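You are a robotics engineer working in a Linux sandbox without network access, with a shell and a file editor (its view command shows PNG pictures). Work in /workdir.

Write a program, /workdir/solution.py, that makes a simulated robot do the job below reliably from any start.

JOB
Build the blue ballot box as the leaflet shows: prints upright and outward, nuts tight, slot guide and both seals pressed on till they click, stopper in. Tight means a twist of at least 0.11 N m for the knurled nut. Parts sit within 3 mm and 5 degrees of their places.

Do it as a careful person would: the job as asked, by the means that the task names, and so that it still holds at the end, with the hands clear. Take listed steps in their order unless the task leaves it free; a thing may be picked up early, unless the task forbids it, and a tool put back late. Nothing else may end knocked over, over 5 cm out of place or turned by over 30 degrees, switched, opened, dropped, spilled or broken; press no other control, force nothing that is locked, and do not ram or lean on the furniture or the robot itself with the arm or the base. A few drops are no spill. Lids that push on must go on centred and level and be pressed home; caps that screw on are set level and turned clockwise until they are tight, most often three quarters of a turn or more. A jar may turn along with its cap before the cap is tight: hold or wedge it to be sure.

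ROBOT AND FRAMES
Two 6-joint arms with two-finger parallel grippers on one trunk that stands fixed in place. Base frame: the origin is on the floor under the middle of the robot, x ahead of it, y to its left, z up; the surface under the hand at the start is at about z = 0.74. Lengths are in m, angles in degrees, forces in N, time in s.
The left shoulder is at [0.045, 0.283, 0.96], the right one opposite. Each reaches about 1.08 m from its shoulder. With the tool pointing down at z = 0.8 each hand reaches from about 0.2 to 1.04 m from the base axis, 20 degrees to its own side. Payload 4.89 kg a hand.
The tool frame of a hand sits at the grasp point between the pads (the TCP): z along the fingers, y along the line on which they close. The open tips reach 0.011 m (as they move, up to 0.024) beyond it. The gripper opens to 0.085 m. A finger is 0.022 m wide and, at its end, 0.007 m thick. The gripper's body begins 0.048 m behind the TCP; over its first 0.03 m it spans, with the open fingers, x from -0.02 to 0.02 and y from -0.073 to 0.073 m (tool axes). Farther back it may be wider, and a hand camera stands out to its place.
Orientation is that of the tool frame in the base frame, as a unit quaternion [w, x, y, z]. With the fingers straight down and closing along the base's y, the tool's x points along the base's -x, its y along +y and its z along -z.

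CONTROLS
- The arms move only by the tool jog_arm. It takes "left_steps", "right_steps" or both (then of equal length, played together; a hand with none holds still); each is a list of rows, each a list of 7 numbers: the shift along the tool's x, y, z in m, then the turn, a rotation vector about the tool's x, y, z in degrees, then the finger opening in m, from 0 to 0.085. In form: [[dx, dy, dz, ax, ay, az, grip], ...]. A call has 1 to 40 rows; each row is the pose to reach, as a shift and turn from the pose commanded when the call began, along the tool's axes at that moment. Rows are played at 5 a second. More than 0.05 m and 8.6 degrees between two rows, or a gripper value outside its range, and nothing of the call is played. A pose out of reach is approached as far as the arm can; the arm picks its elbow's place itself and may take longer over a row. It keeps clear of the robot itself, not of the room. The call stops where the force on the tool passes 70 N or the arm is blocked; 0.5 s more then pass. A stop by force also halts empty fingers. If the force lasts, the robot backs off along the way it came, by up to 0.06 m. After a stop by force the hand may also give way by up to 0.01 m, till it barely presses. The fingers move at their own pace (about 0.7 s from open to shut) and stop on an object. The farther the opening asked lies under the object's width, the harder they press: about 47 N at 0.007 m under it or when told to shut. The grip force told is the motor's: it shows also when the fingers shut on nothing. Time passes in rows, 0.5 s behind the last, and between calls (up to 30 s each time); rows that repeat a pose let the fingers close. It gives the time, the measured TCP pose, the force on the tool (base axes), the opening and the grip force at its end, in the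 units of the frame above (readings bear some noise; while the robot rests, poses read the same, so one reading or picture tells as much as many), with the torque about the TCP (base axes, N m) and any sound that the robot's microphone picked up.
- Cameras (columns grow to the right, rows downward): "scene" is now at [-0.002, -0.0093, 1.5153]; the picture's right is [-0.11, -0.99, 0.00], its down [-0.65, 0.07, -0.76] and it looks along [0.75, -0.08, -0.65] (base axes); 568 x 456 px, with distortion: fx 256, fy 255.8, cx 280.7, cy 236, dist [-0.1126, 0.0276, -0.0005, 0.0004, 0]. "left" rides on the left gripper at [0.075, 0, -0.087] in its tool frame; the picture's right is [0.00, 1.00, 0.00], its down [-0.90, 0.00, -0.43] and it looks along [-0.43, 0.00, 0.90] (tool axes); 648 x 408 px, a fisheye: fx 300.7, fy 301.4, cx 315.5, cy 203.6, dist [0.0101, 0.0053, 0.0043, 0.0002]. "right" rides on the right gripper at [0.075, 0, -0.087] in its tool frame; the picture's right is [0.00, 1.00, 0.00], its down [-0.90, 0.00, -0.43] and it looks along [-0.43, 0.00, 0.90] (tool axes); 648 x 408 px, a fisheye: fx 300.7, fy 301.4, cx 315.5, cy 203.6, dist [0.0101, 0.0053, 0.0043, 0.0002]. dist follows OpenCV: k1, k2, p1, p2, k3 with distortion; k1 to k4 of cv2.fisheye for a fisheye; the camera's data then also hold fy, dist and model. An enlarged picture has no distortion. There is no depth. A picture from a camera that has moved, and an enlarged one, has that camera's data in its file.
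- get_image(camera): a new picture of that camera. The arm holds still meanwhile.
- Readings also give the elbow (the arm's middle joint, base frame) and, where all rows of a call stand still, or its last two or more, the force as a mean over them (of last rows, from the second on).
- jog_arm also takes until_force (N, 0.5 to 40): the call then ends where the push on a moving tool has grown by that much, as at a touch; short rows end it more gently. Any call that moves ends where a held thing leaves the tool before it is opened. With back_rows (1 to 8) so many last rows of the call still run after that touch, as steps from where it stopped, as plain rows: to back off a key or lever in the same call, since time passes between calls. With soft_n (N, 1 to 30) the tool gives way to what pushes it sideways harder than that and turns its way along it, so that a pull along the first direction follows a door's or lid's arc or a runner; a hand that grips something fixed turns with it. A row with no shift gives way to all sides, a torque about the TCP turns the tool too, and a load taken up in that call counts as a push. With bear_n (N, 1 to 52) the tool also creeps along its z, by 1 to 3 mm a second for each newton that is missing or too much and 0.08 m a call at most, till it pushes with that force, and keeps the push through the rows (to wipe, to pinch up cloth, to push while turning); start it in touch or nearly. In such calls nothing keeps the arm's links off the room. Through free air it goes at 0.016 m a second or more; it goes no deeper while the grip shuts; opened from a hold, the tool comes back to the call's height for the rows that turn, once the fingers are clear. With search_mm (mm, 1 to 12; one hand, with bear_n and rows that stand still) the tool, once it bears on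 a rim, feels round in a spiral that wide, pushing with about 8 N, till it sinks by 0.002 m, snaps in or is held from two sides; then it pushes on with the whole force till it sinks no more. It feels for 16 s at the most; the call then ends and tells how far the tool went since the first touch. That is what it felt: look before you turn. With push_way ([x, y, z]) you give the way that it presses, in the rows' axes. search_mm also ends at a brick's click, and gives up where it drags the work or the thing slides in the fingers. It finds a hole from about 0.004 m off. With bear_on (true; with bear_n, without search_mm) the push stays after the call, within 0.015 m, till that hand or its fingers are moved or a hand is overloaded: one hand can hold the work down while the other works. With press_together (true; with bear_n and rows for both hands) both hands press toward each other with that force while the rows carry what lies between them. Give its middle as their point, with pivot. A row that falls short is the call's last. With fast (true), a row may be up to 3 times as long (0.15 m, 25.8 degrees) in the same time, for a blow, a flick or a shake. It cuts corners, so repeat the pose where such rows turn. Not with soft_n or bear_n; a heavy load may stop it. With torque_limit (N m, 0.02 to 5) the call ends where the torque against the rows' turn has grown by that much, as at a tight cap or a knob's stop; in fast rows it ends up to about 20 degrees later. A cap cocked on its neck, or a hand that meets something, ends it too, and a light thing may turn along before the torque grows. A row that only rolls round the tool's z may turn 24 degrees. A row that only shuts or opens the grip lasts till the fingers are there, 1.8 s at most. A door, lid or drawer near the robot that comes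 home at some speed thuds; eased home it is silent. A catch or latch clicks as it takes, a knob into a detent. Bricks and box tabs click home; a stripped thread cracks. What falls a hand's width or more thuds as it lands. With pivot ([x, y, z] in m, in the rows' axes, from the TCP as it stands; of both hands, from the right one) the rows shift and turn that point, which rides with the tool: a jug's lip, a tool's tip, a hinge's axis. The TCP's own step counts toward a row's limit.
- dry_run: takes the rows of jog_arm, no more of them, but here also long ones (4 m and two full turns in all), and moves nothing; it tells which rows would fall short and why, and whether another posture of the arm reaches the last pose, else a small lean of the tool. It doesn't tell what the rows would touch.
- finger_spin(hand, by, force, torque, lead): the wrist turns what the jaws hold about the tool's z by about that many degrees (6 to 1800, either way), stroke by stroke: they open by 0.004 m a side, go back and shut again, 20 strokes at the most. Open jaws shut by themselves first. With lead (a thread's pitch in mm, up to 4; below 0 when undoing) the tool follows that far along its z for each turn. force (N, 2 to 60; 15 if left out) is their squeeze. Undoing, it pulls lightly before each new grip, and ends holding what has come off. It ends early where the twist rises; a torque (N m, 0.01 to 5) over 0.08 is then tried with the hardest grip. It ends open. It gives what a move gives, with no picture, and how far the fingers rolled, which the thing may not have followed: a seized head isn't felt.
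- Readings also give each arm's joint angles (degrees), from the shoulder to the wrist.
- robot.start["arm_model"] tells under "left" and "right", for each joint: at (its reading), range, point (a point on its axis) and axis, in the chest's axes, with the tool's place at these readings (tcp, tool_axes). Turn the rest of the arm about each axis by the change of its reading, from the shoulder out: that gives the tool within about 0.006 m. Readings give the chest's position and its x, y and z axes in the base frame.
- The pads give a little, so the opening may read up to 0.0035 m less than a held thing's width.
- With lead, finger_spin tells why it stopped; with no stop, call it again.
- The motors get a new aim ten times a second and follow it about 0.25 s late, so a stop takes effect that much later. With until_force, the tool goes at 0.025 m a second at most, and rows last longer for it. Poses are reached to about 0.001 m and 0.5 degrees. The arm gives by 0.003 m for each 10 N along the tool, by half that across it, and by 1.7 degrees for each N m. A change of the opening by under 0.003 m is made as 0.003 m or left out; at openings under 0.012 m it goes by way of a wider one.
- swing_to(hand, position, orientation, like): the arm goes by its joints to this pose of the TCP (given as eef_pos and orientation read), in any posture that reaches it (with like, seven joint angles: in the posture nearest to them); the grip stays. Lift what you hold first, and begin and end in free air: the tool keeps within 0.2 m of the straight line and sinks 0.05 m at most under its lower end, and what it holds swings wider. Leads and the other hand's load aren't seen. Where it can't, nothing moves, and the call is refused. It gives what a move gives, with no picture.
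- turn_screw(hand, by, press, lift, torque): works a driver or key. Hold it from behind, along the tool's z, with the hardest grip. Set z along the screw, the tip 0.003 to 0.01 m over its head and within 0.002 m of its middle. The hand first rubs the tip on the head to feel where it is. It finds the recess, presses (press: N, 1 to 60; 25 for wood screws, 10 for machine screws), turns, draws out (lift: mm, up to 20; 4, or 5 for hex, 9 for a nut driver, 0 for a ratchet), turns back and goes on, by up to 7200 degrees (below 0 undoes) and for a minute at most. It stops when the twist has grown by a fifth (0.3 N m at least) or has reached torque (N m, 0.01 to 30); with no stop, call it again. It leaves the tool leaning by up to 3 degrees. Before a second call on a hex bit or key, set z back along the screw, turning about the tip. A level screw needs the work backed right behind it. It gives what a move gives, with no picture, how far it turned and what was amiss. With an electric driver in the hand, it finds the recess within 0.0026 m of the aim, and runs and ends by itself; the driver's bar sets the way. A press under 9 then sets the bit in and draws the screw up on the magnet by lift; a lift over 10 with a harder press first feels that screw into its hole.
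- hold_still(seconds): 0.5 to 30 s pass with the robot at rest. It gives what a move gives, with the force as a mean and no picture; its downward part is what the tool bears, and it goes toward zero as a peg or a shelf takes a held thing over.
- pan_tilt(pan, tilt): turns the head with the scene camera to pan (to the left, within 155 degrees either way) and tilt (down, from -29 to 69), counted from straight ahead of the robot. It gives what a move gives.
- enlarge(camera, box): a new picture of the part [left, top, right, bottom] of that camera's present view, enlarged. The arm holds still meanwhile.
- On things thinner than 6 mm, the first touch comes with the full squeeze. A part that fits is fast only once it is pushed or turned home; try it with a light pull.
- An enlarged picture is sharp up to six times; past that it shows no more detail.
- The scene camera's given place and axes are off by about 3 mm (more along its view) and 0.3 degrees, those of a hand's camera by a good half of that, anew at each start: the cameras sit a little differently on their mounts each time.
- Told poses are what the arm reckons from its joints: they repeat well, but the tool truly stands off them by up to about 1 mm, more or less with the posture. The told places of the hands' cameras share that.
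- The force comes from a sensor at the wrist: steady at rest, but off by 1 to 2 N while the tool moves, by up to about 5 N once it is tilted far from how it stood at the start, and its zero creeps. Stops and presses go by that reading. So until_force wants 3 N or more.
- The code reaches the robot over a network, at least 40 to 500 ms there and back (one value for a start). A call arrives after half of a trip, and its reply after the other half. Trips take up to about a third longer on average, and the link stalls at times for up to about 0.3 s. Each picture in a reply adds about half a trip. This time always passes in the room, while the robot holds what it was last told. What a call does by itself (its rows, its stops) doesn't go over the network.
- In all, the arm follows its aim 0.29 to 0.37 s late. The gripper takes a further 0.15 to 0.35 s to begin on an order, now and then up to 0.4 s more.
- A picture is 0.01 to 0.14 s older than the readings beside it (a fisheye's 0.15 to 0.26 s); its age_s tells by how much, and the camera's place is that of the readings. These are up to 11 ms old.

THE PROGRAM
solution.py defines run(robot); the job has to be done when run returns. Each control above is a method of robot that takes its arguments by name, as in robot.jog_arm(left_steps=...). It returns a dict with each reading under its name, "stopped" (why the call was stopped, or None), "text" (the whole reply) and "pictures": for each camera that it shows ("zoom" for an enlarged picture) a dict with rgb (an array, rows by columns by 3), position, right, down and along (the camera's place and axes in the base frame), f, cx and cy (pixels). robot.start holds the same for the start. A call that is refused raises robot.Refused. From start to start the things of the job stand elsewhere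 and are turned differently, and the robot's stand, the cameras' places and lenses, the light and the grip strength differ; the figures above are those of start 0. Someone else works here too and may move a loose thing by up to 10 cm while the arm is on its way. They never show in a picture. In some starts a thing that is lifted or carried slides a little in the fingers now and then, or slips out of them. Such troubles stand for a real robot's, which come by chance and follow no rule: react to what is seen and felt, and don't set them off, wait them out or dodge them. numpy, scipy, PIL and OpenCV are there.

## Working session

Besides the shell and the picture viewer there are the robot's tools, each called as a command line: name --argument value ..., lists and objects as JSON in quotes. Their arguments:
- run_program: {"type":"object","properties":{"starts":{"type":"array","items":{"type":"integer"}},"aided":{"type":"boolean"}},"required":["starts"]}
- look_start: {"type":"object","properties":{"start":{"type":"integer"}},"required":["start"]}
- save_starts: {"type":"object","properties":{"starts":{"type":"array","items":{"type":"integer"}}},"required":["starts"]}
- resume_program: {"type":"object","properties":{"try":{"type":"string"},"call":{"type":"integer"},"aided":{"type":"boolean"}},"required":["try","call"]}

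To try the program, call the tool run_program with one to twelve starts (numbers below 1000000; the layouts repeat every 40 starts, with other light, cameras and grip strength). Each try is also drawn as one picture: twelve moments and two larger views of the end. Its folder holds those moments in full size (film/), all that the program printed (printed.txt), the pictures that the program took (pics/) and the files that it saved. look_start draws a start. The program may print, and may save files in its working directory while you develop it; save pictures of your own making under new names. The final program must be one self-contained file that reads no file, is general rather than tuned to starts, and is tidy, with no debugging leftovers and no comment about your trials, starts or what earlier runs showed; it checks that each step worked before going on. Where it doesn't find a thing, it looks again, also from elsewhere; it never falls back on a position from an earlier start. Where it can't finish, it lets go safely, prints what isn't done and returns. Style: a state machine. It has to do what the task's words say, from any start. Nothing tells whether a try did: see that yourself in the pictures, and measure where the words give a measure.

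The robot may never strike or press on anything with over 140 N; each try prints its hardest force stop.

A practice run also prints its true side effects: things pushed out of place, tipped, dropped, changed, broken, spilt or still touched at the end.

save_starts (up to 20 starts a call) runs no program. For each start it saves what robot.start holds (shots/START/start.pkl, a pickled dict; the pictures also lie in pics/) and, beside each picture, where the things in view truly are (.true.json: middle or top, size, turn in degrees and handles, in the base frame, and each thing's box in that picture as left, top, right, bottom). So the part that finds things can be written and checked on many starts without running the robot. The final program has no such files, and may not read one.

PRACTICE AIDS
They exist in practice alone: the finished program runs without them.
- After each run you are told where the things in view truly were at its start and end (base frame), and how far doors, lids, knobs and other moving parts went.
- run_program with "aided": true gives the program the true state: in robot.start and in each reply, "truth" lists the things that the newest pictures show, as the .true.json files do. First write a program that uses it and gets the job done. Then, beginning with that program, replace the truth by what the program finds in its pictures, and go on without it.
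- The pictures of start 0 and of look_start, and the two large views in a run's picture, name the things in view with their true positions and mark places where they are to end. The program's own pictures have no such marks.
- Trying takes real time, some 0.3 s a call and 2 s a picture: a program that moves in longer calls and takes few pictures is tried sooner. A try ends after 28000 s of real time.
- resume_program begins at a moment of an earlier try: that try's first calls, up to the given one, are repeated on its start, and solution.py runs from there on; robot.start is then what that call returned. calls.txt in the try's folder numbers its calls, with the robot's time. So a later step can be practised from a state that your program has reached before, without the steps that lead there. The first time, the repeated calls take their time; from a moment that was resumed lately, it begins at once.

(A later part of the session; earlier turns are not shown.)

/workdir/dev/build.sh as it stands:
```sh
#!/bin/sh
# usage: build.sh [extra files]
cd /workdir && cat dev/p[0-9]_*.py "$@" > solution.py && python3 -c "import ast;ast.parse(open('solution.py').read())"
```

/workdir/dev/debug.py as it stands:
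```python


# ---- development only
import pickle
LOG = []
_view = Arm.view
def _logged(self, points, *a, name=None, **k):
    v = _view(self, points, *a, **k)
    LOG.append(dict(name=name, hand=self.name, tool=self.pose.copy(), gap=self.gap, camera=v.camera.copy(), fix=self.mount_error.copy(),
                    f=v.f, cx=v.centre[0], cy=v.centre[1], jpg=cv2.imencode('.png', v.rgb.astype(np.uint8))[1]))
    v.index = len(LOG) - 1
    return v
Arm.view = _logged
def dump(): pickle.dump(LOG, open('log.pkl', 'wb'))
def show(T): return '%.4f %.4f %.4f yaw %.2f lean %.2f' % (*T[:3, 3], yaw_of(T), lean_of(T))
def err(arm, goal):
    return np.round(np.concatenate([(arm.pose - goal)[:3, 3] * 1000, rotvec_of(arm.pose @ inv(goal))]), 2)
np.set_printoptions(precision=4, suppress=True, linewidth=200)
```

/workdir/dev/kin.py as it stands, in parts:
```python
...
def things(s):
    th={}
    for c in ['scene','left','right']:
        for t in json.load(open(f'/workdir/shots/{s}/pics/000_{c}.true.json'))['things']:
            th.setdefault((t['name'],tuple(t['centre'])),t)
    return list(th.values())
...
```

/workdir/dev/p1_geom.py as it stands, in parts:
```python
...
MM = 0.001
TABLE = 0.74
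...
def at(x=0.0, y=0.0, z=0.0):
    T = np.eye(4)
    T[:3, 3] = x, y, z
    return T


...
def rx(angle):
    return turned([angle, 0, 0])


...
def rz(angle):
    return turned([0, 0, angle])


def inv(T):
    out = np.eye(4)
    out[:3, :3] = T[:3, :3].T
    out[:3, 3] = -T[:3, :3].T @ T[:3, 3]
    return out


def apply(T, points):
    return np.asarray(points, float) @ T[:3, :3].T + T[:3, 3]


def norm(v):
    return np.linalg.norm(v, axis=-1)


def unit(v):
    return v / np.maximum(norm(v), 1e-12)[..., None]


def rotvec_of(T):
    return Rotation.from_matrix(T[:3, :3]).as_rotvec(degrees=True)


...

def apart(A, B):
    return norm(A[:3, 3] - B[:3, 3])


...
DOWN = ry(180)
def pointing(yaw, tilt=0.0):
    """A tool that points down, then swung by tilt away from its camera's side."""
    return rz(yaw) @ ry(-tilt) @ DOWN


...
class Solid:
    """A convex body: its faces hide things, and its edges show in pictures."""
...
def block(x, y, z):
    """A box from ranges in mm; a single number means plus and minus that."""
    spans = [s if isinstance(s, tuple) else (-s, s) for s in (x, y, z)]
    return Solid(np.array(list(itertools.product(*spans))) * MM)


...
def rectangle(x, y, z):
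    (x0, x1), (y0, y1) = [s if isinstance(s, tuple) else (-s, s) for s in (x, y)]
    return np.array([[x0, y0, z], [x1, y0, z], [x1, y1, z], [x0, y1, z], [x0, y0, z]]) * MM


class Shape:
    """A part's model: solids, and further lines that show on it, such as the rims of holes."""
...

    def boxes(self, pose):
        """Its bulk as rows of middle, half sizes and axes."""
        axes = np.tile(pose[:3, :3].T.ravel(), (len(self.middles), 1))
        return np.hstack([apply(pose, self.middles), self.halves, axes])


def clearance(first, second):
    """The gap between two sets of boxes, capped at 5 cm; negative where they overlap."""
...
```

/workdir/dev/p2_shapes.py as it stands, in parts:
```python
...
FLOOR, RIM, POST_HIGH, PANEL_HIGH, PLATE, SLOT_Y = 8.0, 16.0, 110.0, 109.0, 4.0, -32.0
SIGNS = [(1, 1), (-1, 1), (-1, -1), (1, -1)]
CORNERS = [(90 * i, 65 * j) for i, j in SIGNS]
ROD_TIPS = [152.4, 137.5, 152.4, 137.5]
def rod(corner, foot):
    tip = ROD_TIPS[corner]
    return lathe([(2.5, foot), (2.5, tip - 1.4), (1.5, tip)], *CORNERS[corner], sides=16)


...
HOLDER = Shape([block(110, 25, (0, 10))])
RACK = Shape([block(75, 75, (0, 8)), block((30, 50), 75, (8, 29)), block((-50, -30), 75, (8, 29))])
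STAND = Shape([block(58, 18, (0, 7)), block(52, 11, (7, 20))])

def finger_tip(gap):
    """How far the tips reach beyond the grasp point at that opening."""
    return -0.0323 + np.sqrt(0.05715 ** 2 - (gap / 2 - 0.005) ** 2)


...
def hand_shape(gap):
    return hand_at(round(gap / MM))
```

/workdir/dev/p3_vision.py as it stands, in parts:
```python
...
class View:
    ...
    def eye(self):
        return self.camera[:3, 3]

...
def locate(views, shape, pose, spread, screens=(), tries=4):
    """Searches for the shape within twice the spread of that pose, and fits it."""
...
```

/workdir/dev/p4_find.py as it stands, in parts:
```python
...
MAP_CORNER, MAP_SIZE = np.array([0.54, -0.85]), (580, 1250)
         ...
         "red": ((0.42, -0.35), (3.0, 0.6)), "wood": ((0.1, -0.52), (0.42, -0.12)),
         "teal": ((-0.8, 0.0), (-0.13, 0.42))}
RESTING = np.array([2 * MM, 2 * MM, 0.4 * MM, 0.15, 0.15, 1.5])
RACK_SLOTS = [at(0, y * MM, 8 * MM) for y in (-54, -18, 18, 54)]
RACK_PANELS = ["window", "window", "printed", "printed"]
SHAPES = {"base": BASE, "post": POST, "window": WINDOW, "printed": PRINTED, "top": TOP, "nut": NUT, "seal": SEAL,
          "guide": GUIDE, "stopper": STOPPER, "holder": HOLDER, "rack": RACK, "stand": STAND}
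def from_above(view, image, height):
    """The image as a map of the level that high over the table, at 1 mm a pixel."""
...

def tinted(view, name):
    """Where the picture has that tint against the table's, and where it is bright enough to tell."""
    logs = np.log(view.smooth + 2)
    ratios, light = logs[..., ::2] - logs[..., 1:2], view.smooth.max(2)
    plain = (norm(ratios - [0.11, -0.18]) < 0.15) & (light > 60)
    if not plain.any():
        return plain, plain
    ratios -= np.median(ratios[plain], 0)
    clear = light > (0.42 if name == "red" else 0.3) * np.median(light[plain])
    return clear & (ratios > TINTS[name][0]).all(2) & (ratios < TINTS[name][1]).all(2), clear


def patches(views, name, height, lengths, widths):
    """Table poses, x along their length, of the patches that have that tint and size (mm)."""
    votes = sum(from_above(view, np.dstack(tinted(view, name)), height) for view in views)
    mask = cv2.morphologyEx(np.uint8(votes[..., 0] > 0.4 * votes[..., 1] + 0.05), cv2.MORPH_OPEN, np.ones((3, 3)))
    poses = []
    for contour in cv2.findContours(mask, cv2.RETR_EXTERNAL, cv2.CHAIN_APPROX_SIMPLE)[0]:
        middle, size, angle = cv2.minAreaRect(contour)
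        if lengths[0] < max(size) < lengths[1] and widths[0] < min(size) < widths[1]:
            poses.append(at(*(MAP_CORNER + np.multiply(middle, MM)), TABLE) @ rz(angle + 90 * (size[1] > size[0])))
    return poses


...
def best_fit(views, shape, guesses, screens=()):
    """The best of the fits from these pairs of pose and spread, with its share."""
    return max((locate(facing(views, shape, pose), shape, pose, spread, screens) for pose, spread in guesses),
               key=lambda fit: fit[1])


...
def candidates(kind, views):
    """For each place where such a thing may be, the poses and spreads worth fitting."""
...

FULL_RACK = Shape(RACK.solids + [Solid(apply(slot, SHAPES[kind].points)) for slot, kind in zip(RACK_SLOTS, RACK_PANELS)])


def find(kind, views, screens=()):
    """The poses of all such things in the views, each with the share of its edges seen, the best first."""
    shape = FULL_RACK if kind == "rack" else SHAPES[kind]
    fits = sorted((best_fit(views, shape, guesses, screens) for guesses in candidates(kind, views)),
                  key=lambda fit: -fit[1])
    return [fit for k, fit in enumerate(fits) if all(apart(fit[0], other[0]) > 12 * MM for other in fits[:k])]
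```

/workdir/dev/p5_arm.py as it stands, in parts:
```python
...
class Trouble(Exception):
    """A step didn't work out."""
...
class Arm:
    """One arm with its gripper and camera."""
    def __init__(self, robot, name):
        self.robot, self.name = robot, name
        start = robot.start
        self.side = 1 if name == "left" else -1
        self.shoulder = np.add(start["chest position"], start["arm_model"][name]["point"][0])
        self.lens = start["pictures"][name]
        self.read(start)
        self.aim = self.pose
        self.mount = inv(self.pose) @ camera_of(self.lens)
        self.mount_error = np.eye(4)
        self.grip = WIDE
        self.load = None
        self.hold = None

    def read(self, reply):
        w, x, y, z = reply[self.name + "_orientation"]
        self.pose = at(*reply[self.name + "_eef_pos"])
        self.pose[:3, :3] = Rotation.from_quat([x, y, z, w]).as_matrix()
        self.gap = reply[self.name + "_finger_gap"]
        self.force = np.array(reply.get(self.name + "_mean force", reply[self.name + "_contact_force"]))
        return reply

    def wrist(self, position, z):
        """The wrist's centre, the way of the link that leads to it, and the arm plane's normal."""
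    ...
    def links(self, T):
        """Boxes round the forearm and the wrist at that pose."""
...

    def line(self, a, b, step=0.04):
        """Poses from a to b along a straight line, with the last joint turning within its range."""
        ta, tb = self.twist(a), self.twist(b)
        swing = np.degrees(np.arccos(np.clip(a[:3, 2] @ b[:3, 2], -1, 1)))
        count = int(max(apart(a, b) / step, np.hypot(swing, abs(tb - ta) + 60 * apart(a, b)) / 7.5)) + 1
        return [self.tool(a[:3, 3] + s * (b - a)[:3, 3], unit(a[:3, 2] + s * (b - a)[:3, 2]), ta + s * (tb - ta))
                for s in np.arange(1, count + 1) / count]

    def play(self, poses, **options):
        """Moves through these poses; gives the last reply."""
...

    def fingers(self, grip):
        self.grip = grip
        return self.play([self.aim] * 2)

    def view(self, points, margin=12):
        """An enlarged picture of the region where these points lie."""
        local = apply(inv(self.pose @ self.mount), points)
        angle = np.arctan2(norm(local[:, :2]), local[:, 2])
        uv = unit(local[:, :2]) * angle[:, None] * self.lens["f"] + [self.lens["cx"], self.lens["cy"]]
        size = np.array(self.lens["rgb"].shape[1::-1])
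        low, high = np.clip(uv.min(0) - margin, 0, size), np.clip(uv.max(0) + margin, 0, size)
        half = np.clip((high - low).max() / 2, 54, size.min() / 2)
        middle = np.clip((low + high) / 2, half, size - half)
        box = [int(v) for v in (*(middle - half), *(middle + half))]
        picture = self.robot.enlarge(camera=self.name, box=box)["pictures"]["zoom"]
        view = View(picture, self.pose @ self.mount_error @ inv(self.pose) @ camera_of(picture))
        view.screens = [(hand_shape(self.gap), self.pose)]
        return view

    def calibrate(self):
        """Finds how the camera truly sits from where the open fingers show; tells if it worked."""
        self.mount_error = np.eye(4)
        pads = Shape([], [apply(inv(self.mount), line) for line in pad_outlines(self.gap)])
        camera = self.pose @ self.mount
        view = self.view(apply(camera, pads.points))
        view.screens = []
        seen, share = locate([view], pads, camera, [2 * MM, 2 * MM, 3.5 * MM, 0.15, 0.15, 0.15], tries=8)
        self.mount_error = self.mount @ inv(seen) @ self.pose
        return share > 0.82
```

View /workdir/tmp/a.png

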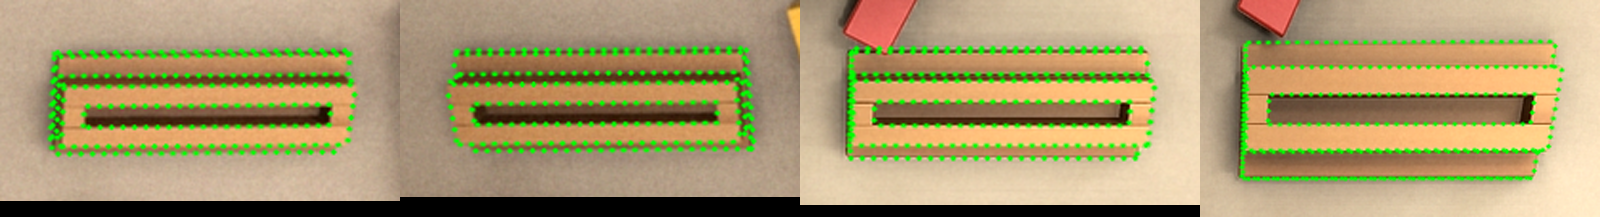

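```bash
cd /workdir && python3 - <<'E'
p='/workdir/dev/p2_shapes.py'
s=open(p).read()
s=s.replace("STAND = Shape([block(58, 18, (0, 7)), block(52, 11, (7, 20))])","STAND = Shape([block(55, 20, (0, 5)), block(54, 12, (5, 17))], [rectangle(46, 4.3, 17)])")
open(p,'w').write(s)
p='/workdir/dev/p1_geom.py'
s=open(p).read()
s=s.replace('''    def boxes(self, pose):''','''    def moved(self, T):
        return Shape([Solid(apply(T, s.points)) for s in self.solids], [apply(T, line) for line in self.lines])

    def boxes(self, pose):''')
s=s.replace('''def apart(A, B):''','''def angle_between(A, B):
    return norm(rotvec_of(inv(A) @ B))


def apart(A, B):''')
open(p,'w').write(s)
p='/workdir/dev/p4_find.py'
s=open(p).read()
s=s.replace('''def tinted(view, name):
    """Where the picture has that tint against the table's, and where it is bright enough to tell."""
''','''def tinted(view, name):
    """Where the picture has that tint against the table's, and where it is bright enough to tell."""
''')
s=s.replace('''         "teal": ((-0.8, 0.0), (-0.13, 0.42))}''','''         "teal": ((-0.8, 0.0), (-0.13, 0.42)), "table": ((-0.08, -0.08), (0.08, 0.08))}''')
s=s.replace('''def patches(''','''def table_edge(views):
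    """How far ahead the table begins."""
    votes = sum(from_above(view, np.dstack([tinted(view, "table")[0], view.rgb[..., 0] >= 0]), 0.0) for view in views)
    plain, seen = votes.sum(0).T
    return MAP_CORNER[0] + np.argmax(plain > 0.5 * seen + 1) * MM


def patches(''')
s=s.replace('''def find(kind, views, screens=()):''','''def find(kind, views, screens, edge):''')
s=s.replace('''    fits = sorted((best_fit(views, shape, guesses, screens) for guesses in candidates(kind, views)),
                  key=lambda fit: -fit[1])''','''    places = [guesses for guesses in candidates(kind, views) if guesses[0][0][0, 3] > edge + 6 * MM]
    fits = sorted((best_fit(views, shape, guesses, screens) for guesses in places), key=lambda fit: -fit[1])''')
s=s.replace("FULL_RACK = Shape(RACK.solids + [Solid(apply(slot, SHAPES[kind].points)) for slot, kind in zip(RACK_SLOTS, RACK_PANELS)])","FULL_RACK = Shape(RACK.solids + [SHAPES[kind].moved(slot).solids[0] for slot, kind in zip(RACK_SLOTS, RACK_PANELS)])")
open(p,'w').write(s)
p='/workdir/dev/p5_arm.py'
s=open(p).read()
s=s.replace('''        self.load = None
        self.hold = None

''','''
''').replace('''        self.lens = start["pictures"][name]
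''','''        self.lens = start["pictures"][name]
        self.load, self.hold = None, None
''')
s=s.replace('''        return reply

    def wrist''','''        if self.load:
            self.load.pose = self.pose @ self.hold
        return reply

    def wrist''')
s=s.replace('''    def line(self''','''    def body(self, T, gap, loaded=True):
        """Boxes round the arm's end, the hand and what it holds at that pose."""
        load = [self.load.shape.boxes(T @ self.hold)] if self.load and loaded else []
        return np.vstack([self.links(T), hand_shape(gap).boxes(T)] + load)

    def within_reach(self, T):
        """The pose, drawn toward the shoulder as far as the reach asks."""
        while self.slack(T) < 3 * MM:
            T = at(*unit((self.shoulder - T[:3, 3]) * [1, 1, 0]) * 4 * MM) @ T
        return T

    def line(self''')
s=s.replace('''    def fingers(self, grip):''','''    def route(self, goal, obstacles):
        """The lowest free way to the goal: straight, or up, over and down."""
        gap = self.gap if self.load else max(self.gap, self.grip)

        def room(T):
            return clearance(self.body(T, gap), obstacles)

        def free(a, b, margin):
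            return all(room(self.within_reach(T)) > margin for T in self.line(a, b, 0.025))

        start = self.aim
        if free(start, goal, 12 * MM):
            return [goal]
        for height in np.arange(min(start[2, 3], goal[2, 3]), 1.2, 0.02):
            a, b = (self.within_reach(at(z=max(0.0, height - T[2, 3])) @ T) for T in (start, goal))
            if (min(room(a), room(b)) > 20 * MM and free(a, b, 20 * MM)
                    and all(free(T, up, min(room(T), 8 * MM) - 4 * MM) for T, up in ((start, a), (goal, b)))):
                return [a, b, goal]
        raise Trouble(f"the {self.name} hand has no free way")

    def travel(self, goal, obstacles):
        path, last = [], self.aim
        for stop in self.route(goal, obstacles):
            if apart(last, stop) > MM or angle_between(last, stop) > 0.5:
                path += [self.within_reach(T) for T in self.line(last, stop)] + [stop]
            last = stop
        self.arrive(path + [goal])

    def shift(self, goal, step=0.02):
        """A short straight move in free air."""
        self.arrive(self.line(self.aim, goal, step) + [goal] * 2)

    def arrive(self, path):
        if self.play(path)["stopped"] or apart(self.pose, path[-1]) > 6 * MM:
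            self.aim = self.pose
            raise Trouble(f"the {self.name} hand was held up on its way")

    def fingers(self, grip):''')
s=s.replace('''        view.screens = [(hand_shape(self.gap), self.pose)]
''','''        view.screens = [(hand_shape(self.gap), self.pose)]
''')
s=s.replace('''    def calibrate(self):''','''    def sighting(self, point, distance, yaw, tilt):
        """The pose from which the camera has that point just above its fingers."""
        T = pointing(yaw, tilt)
        return at(*(point - apply(T @ self.mount @ rx(9), [0, 0, distance]))) @ T

    def calibrate(self):''')
open(p,'w').write(s)
E
cat > dev/p6_bench.py <<'E'

# ---------------------------------------------------------------- the things on the table

TABLE_TOP = np.array([[1.0, 0.0, TABLE - 0.05, 0.45, 1.0, 0.05, *np.eye(3).ravel()]])


class Thing:
    def __init__(self, kind, pose, carrier=None):
        self.kind, self.shape, self.pose, self.carrier = kind, SHAPES[kind], pose, carrier
        self.fitted = False

    def boxes(self):
        return self.shape.boxes(self.pose)


class Bench:
    """What is known of the table and the things on it."""

    def __init__(self):
        self.things = []
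        self.edge = MAP_CORNER[0]

    def all(self, kind):
        return [thing for thing in self.things if thing.kind == kind]

    def one(self, kind):
        return self.all(kind)[0]

    def add(self, kind, pose, carrier=None):
        self.things.append(Thing(kind, pose, carrier))
        return self.things[-1]

    def move(self, thing, pose):
        """Sets a thing's pose; what it carries goes along."""
        change = pose @ inv(thing.pose)
        thing.pose = pose
        for rider in self.things:
            if rider.carrier is thing:
                self.move(rider, change @ rider.pose)

    def boxes(self, *without):
        return np.vstack([np.empty((0, 15))] + [thing.boxes() for thing in self.things if thing not in without])

    def screens(self, *without):
        return [(thing.shape, thing.pose) for thing in self.things if thing not in without]

    def survey(self, views):
        """Finds what isn't known yet in these views; gives the kinds that are still missing."""
        self.edge = table_edge(views)
        counts = {"base": 1, "top": 1, "rack": 1, "post": 4, "guide": 1, "stopper": 1, "stand": 1, "seal": 2, "nut": 4}
        for kind, count in counts.items():
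            if len(self.all(kind)) < count:
                for pose, share in find(kind, views, self.screens(), self.edge):
                    taken = any(apart(pose, thing.pose) < 0.018 for thing in self.things if kind != "stand")
                    if share > (0.42 if kind == "nut" else 0.55) and not taken and len(self.all(kind)) < count:
                        self.add(kind, pose)
        if self.all("rack") and not self.all("window"):
            for slot, kind in zip(RACK_SLOTS, RACK_PANELS):
                self.add(kind, self.one("rack").pose @ slot, self.one("rack"))
        if len(self.all("post")) == 4 and not self.all("holder"):
            feet = np.array([post.pose[:3, 3] for post in self.all("post")])
            way = np.linalg.svd(feet - feet.mean(0))[2][0]
            guess = at(*feet.mean(0)[:2], TABLE) @ rz(np.degrees(np.arctan2(way[1], way[0])))
            holder = self.add("holder", best_fit(views, HOLDER, [(guess, RESTING * [2, 2, 1, 1, 1, 1])], self.screens())[0])
            for post in self.all("post"):
                post.carrier = holder
        return [kind for kind, count in counts.items() if len(self.all(kind)) < count and kind != "stand"]


# ---------------------------------------------------------------- grips and seats

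class Grip:
    """How a part is pinched across its y (mm): its width there, and the heights that the pads cover."""

    def __init__(self, width, low, high, lift, turn, y=0.0):
        self.width, self.low, self.high, self.lift, self.y = (v * MM for v in (width, low, high, lift, y))
        self.turns = range(0, 360, turn)

    def pinch(self, yaw, tilt, x=0.0):
        """The tool's pose in the part's frame."""
        t = np.radians(abs(tilt))
        aside = 0.15 * MM * tilt
        inset = ((self.high - self.low) / 2 - (10 * MM - abs(aside)) * np.sin(t)) / np.cos(t)
        return (at(x, self.y, (self.high + self.low) / 2) @ pointing(yaw, tilt)
                @ at(-aside, 0, inset - finger_tip(self.width)))


GRIPS = {"post": Grip(22, 84, 110, 45, 90), "window": Grip(3, 88, 109, 35, 180), "printed": Grip(3, 88, 109, 35, 180),
         "top": Grip(9, 20, 50, 30, 180, y=14), "nut": Grip(20, 3.5, 14, 25, 15), "seal": Grip(16, 3.5, 15, 25, 15),
         "guide": Grip(28, 9, 19, 25, 180), "stopper": Grip(11.6, 14.5, 28, 30, 180)}
STAND_OFF = 0.07


def strain(arm, poses, gap, obstacles):
    """How awkward these poses of an empty hand are; infinite where they can't be taken."""
    slack, twist = min(arm.slack(T) for T in poses), max(abs(arm.twist(T)) for T in poses)
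    if slack < 4 * MM or twist > 168:
        return np.inf
    room = min(clearance(arm.body(T, gap, loaded=False), obstacles) for T in poses)
    if room < 1.5 * MM:
        return np.inf
    return twist / 400 + max(0, 1 - slack / 0.025) + 3 * max(0, 1 - room / 0.01)


def approach(T, rise):
    """The poses that a hand passes when it comes to T along its fingers and goes up from there."""
    return [T @ at(z=-d) for d in (0, 0.02, 0.045, STAND_OFF)] + [at(z=rise * s) @ T for s in (0.5, 1)]
E
cat > dev/e8.py <<'E'

def log(*a): print(*a, flush=True)
class X:
    def __init__(s, robot):
        s.robot = robot; s.R, s.L = Arm(robot, 'right'), Arm(robot, 'left'); s.b = Bench()
    def obstacles(s, arm, *without):
        o = s.L if arm is s.R else s.R
        return np.vstack([s.b.boxes(arm.load, o.load, *without), o.body(o.pose, o.gap)])
    def go(s, arm, T): arm.travel(T, s.obstacles(arm))
    def park(s, arm): s.go(arm, at(0.45, 0.5 * arm.side, 1.05) @ DOWN)
    def survey(s):
        views = []
        for arm, spots in ((s.L, [(0.72, 0.22), (0.93, 0.22), (0.93, 0.04), (0.72, 0.04)]), (s.R, [(0.72, -0.62), (0.93, -0.62), (0.93, -0.38), (0.72, -0.38), (0.72, -0.15), (0.93, -0.15)])):
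            for k, (x, y) in enumerate(spots):
                s.go(arm, arm.sighting(np.array([x, y, TABLE]), 0.42, 0, -5 if x < 0.8 else 8))
                if k == 0: log('cal', arm.calibrate())
                views.append(arm.view(np.array([[x + i * 0.15, y + j * 0.17, TABLE] for i, j in SIGNS]), name='survey'))
            if arm is s.L: s.park(arm)
        log('missing', s.b.survey(views), s.b.edge)
    def measure(s, arm, thing, spread):
        v = arm.view(apply(thing.pose, thing.shape.corners), name=thing.kind)
        P, sh = locate([v], thing.shape, thing.pose, spread, s.b.screens(thing))
        log(' see', v.index, thing.kind, '%.2f' % sh, np.round((P - thing.pose)[:3, 3] * 1000, 2), np.round(rotvec_of(P @ inv(thing.pose)), 2))
        LOG[v.index]['items'] = [(thing.kind, P)]
        if sh > 0.45: s.b.move(thing, P)
        return sh
    def in_hand(s, arm, extra=()):
        t = arm.load
        v = arm.view(np.vstack([apply(t.pose, t.shape.corners), *extra]), name='held ' + t.kind)
        pivot = at(z=0.014); sh_ = t.shape.moved(inv(pivot) @ arm.hold)
        P, sh = locate([v], sh_, arm.pose @ pivot, [1.2 * MM, 0.4 * MM, 1.2 * MM, 0.4, 2.5, 0.4], s.b.screens(t))
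        d = inv(arm.pose @ pivot) @ P
        log(' held', v.index, t.kind, '%.2f' % sh, np.round(d[:3, 3] * 1000, 2), np.round(rotvec_of(d), 2), 'gap', arm.gap)
        if sh > 0.45: arm.hold = pivot @ d @ inv(pivot) @ arm.hold; t.pose = arm.pose @ arm.hold
        LOG[v.index]['items'] = [(t.kind, t.pose)]
        return v
    def plan(s, arm, t, seats, rise, tilts=(0, 10, 20, 30, 40), xs=(0,)):
        g = GRIPS[t.kind]; ob = s.obstacles(arm, t); best = (np.inf,)
        for tilt in tilts:
          for x in xs:
            for yaw in g.turns:
                G = g.pinch(yaw, tilt, x)
                c = tilt / 30 + abs(x) * 10 + strain(arm, approach(t.pose @ G, g.lift), g.width + 0.014, ob)
                for S in seats if c < best[0] else ():
                    d = c + strain(arm, approach(S @ G, rise), g.width + 0.008, ob)
                    if d < best[0]: best = (d, G, S, (yaw, tilt, x))
        log('plan', t.kind, round(best[0], 2), best[3:])
        return best[1], best[2]
    def pick(s, arm, t, G, spread=RESTING, lift=True):
        g = GRIPS[t.kind]; arm.grip = g.width + 0.014
        s.go(arm, t.pose @ G @ at(z=-STAND_OFF))
        if spread is not None: s.measure(arm, t, spread)
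        T = t.pose @ G
        arm.play(arm.line(arm.aim, T @ at(z=-0.035)) + [T @ at(z=-0.035)])
        r = arm.play(arm.line(arm.aim, T, 0.005) + [T], until_force=6)
        r = arm.fingers(0.0)
        log(' grip', err(arm, T), arm.gap, arm.force, r['stopped'])
        arm.load, arm.hold, t.carrier = t, inv(arm.pose) @ t.pose, None
        arm.hold[1, 3] = inv(G)[1, 3]
        if lift: arm.shift(at(z=g.lift) @ arm.aim, 0.01)
    def lower(s, arm, goal, entry, force=6):
        h = arm.aim[2, 3] - goal[2, 3]; hs = []
        while h > -0.002:
            h -= 0.001 if (entry - 0.005 < h < entry + 0.004 or h < 0.005) else min(0.005, max(0.001, h - (entry + 0.0035 if h > entry else 0.0045)))
            hs.append(h)
        r = arm.play([at(z=h) @ goal for h in hs], until_force=force)
        log(' lower', err(arm, goal), arm.force, (r['stopped'] or '')[:40], sound(r))
        return arm.pose[2, 3] - goal[2, 3]
    def release(s, arm, carrier):
        t = arm.load; t.carrier = carrier; arm.load = None
        r = arm.fingers(GRIPS[t.kind].width + 0.008); log(' release', arm.force, sound(r))
        arm.shift(arm.aim @ at(z=-STAND_OFF))
    def hover(s, arm, host, seat, entry, corner=None):
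        t = arm.load
        goal = lambda: host.pose @ seat @ inv(arm.hold)
        s.go(arm, at(z=entry + 0.012) @ goal())
        s.measure(arm, host, RESTING * [.5, .5, .7, 1, 1, .4])
        for k in range(2):
            extra = [] if corner is None else [apply(host.pose, rod(corner, ROD_TIPS[corner] - 15).points)]
            v = s.in_hand(arm, extra)
            if corner is not None:
                tip = Shape([rod(corner, ROD_TIPS[corner] - 14)])
                P, sh = locate([v], tip, host.pose, [.7 * MM, .7 * MM, .2 * MM, .01, .01, .01], s.b.screens(host))
                log('  tip %.2f' % sh, np.round((P - host.pose)[:3, 3] * 1000, 2)); LOG[v.index]['items'].append((host.kind, P))
                if sh > 0.5: s.b.move(host, P)
            H = at(z=entry + 0.012) @ goal(); d = apart(H, arm.pose); a = angle_between(H, arm.pose)
            arm.aim = arm.pose; arm.shift(H); log('  hover', err(arm, H))
            if d < 0.002 and a < 1: break
        return goal()
    def post(s, t, k):
        base = s.b.one('base'); seat = at(CORNERS[k][0] * MM, CORNERS[k][1] * MM, FLOOR * MM); entry = (ROD_TIPS[k] - FLOOR) * MM
        G, S = s.plan(s.R, t, [base.pose @ seat @ rz(a) for a in (0, 90, 180, 270)], entry + 0.012); seat = inv(base.pose) @ S
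        s.pick(s.R, t, G)
        s.lower(s.R, s.hover(s.R, base, seat, entry, k), entry)
        s.release(s.R, base)
def sound(r): return [l for l in r['text'].split('\n') if 'sound' in l or 'heard' in l or 'click' in l]

def run(robot):
    s = X(robot)
    try:
        s.survey()
        for t in s.b.things: log(t.kind, show(t.pose))
        for k, t in enumerate(sorted(s.b.all('post'), key=lambda t: t.pose[1, 3])): s.post(t, k)
    finally: dump()
E
dev/build.sh dev/debug.py dev/e8.py
```

```text
(no output)
```

run_program --starts '[36]'

```text
start 36: the program ran to its end; ended at 202 s after 82 calls; force stops 0; side effects: none; picture: runs/011_start36/film.png
truly, at the start (base frame, m): ballot box base middle [0.781, -0.109, 0.816], turned -90.0 degrees; corner post middle [0.74, 0.27, 0.805], turned -85.0 degrees; corner post middle [0.744, 0.215, 0.805], turned -85.0 degrees; corner post middle [0.748, 0.159, 0.805], turned -85.0 degrees; corner post middle [0.753, 0.103, 0.805], turned -85.0 degrees; window panel middle [0.836, 0.137, 0.803], turned -87.0 degrees; window panel middle [0.872, 0.138, 0.803], turned -87.0 degrees; printed panel middle [0.908, 0.14, 0.803], turned -87.0 degrees; printed panel middle [0.944, 0.142, 0.803], turned -87.0 degrees; ballot box top plate middle [0.887, -0.356, 0.76], turned -87.0 degrees; slot stopper middle [0.702, -0.618, 0.749], turned 97.0 degrees; slot guide middle [0.731, -0.386, 0.749], turned -94.0 degrees; knurled nut middle [0.65, -0.573, 0.747], turned 95.0 degrees; red seal middle [0.852, -0.541, 0.748], turned -75.0 degrees; knurled nut middle [0.909, -0.174, 0.747], turned 165.0 degrees; red seal middle [0.664, -0.506, 0.748], turned -19.0 degrees
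truly, at the end (base frame, m): ballot box base middle [0.781, -0.109, 0.816], turned -90.0 degrees; corner post middle [0.846, -0.018, 0.805], turned 0.0 degrees; corner post middle [0.847, -0.198, 0.805], turned -89.0 degrees; corner post middle [0.717, -0.199, 0.805], turned -90.0 degrees; corner post middle [0.716, -0.019, 0.805], turned -90.0 degrees; window panel middle [0.836, 0.137, 0.803], turned -87.0 degrees; window panel middle [0.872, 0.138, 0.803], turned -87.0 degrees; printed panel middle [0.908, 0.14, 0.803], turned -87.0 degrees; printed panel middle [0.944, 0.142, 0.803], turned -87.0 degrees; ballot box top plate middle [0.887, -0.356, 0.76], turned -87.0 degrees; slot stopper middle [0.702, -0.618, 0.749], turned 97.0 degrees; slot guide middle [0.731, -0.386, 0.749], turned -94.0 degrees; knurled nut middle [0.65, -0.573, 0.747], turned 95.0 degrees; red seal middle [0.852, -0.541, 0.748], turned -75.0 degrees; knurled nut middle [0.909, -0.174, 0.747], turned 165.0 degrees; red seal middle [0.664, -0.506, 0.748], turned -19.0 degrees
an 0.01
seal 0.6644 -0.5064 0.7398 yaw 90.00 lean 0.00
seal 0.8527 -0.5407 0.7399 yaw -179.99 lean 0.01
nut 0.6669 -0.1989 0.7400 yaw -0.00 lean 0.00
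nut 0.9094 -0.1736 0.7400 yaw 0.00 lean 0.01
nut 0.6501 -0.5729 0.7400 yaw 0.00 lean 0.00
nut 0.6734 -0.2846 0.7399 yaw 0.00 lean 0.00
window 0.8367 0.1362 0.7478 yaw -87.27 lean 0.03
window 0.8726 0.1379 0.7478 yaw -87.27 lean 0.03
printed 0.9086 0.1396 0.7478 yaw -87.27 lean 0.03
printed 0.9445 0.1413 0.7478 yaw -87.27 lean 0.03
holder 0.7420 0.1855 0.7403 yaw 94.65 lean 0.02
plan post 2.06 ((0, 0, 0),)
 see 12 post 0.93 [-0.76  0.38  0.88] [0.1  0.04 0.2 ]
 grip [-0.3  -0.78 -0.05 -0.19 -0.1   0.07] 0.0221 [ 0.15 -0.16  0.82] None
 see 13 base 0.90 [-0.06  0.28 -0.07] [ 0.06  0.01 -0.11]
 held 14 post 0.91 [ 0.08  0.33 -0.03] [-0.25 -0.02 -0.02] gap 0.0221
  tip 0.00 [0. 0. 0.]
  hover [-0.23  0.59 -0.13  0.02 -0.33  0.16]
 lower [ 0.07  0.29  2.47  0.02 -0.33  0.16] [0.6 0.4 1.2] stopped in row 5 (right hand): the force []
 release [0.37 0.27 0.8 ] []
plan post 0.42 ((0, 10, 0),)
 see 15 post 0.95 [-0.27 -0.06  0.86] [ 0.11  0.02 -0.01]
 grip [ 0.92 -0.11 -0.11 -0.03  0.12 -0.14] 0.0221 [0.09 0.18 1.17] None
 see 16 base 0.91 [-0.04 -0.1   0.04] [-0.03 -0.03  0.14]
 held 17 post 0.91 [ 0.56 -0.28  0.31] [-0.16  0.05  0.03] gap 0.0221
  tip 0.00 [0. 0. 0.]
  hover [ 0.55  0.42  0.23 -0.12  0.28 -0.04]
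 lower [ 0.05  0.12  2.63 -0.22 -0.07 -0.16] [0.3 0.4 1.2] stopped in row 20 (right hand): the forc []
 release [0.43 0.26 0.5 ] []
plan post 2.71 ((0, 20, 0),)
 see 18 post 0.95 [-0.28  0.25  0.57] [0.15 0.02 0.14]
 grip [ 0.21 -0.1   0.84 -0.04  0.05 -0.06] 0.0221 [ 0.05 -0.3   1.01] None
 see 19 base 0.92 [-0.21 -0.18  0.07] [-0.01  0.03 -0.12]
 held 20 post 0.93 [-0.1  -0.08 -0.77] [-0.23  0.02  0.13] gap 0.0221
  tip 0.27 [-0.45 -0.44 -0.02]
  hover [ 0.27 -0.3   0.04  0.27  0.12  0.33]
 lower [0.87 0.4  3.14 0.16 0.01 0.31] [ 0.  -0.2  1.7] stopped in row 5 (right hand): the force []
 release [0.03 0.01 1.07] []
plan post 1.29 ((0, 30, 0),)
 see 21 post 0.94 [-0.28  0.35  0.71] [-0.18 -0.    0.04]
 grip [ 0.49 -0.13  0.85  0.24 -0.07  0.06] 0.0221 [-0.46 -0.42  1.03] None
 see 22 base 0.96 [ 0.9  -0.1   0.01] [ 0.   -0.01  0.06]
 held 23 post 0.92 [ 0.17 -0.47 -0.03] [-0.07  0.05  0.05] gap 0.0221
  tip 0.43 [-0.38  0.22  0.01]
  hover [-0.28  0.26  0.09  0.15  0.18  0.12]
 lower [0.42 0.06 2.39 0.15 0.03 0.08] [-0.1  0.4  0.5] stopped in row 20 (right hand): the forc []
 release [-0.03  0.11  0.2 ] []
```

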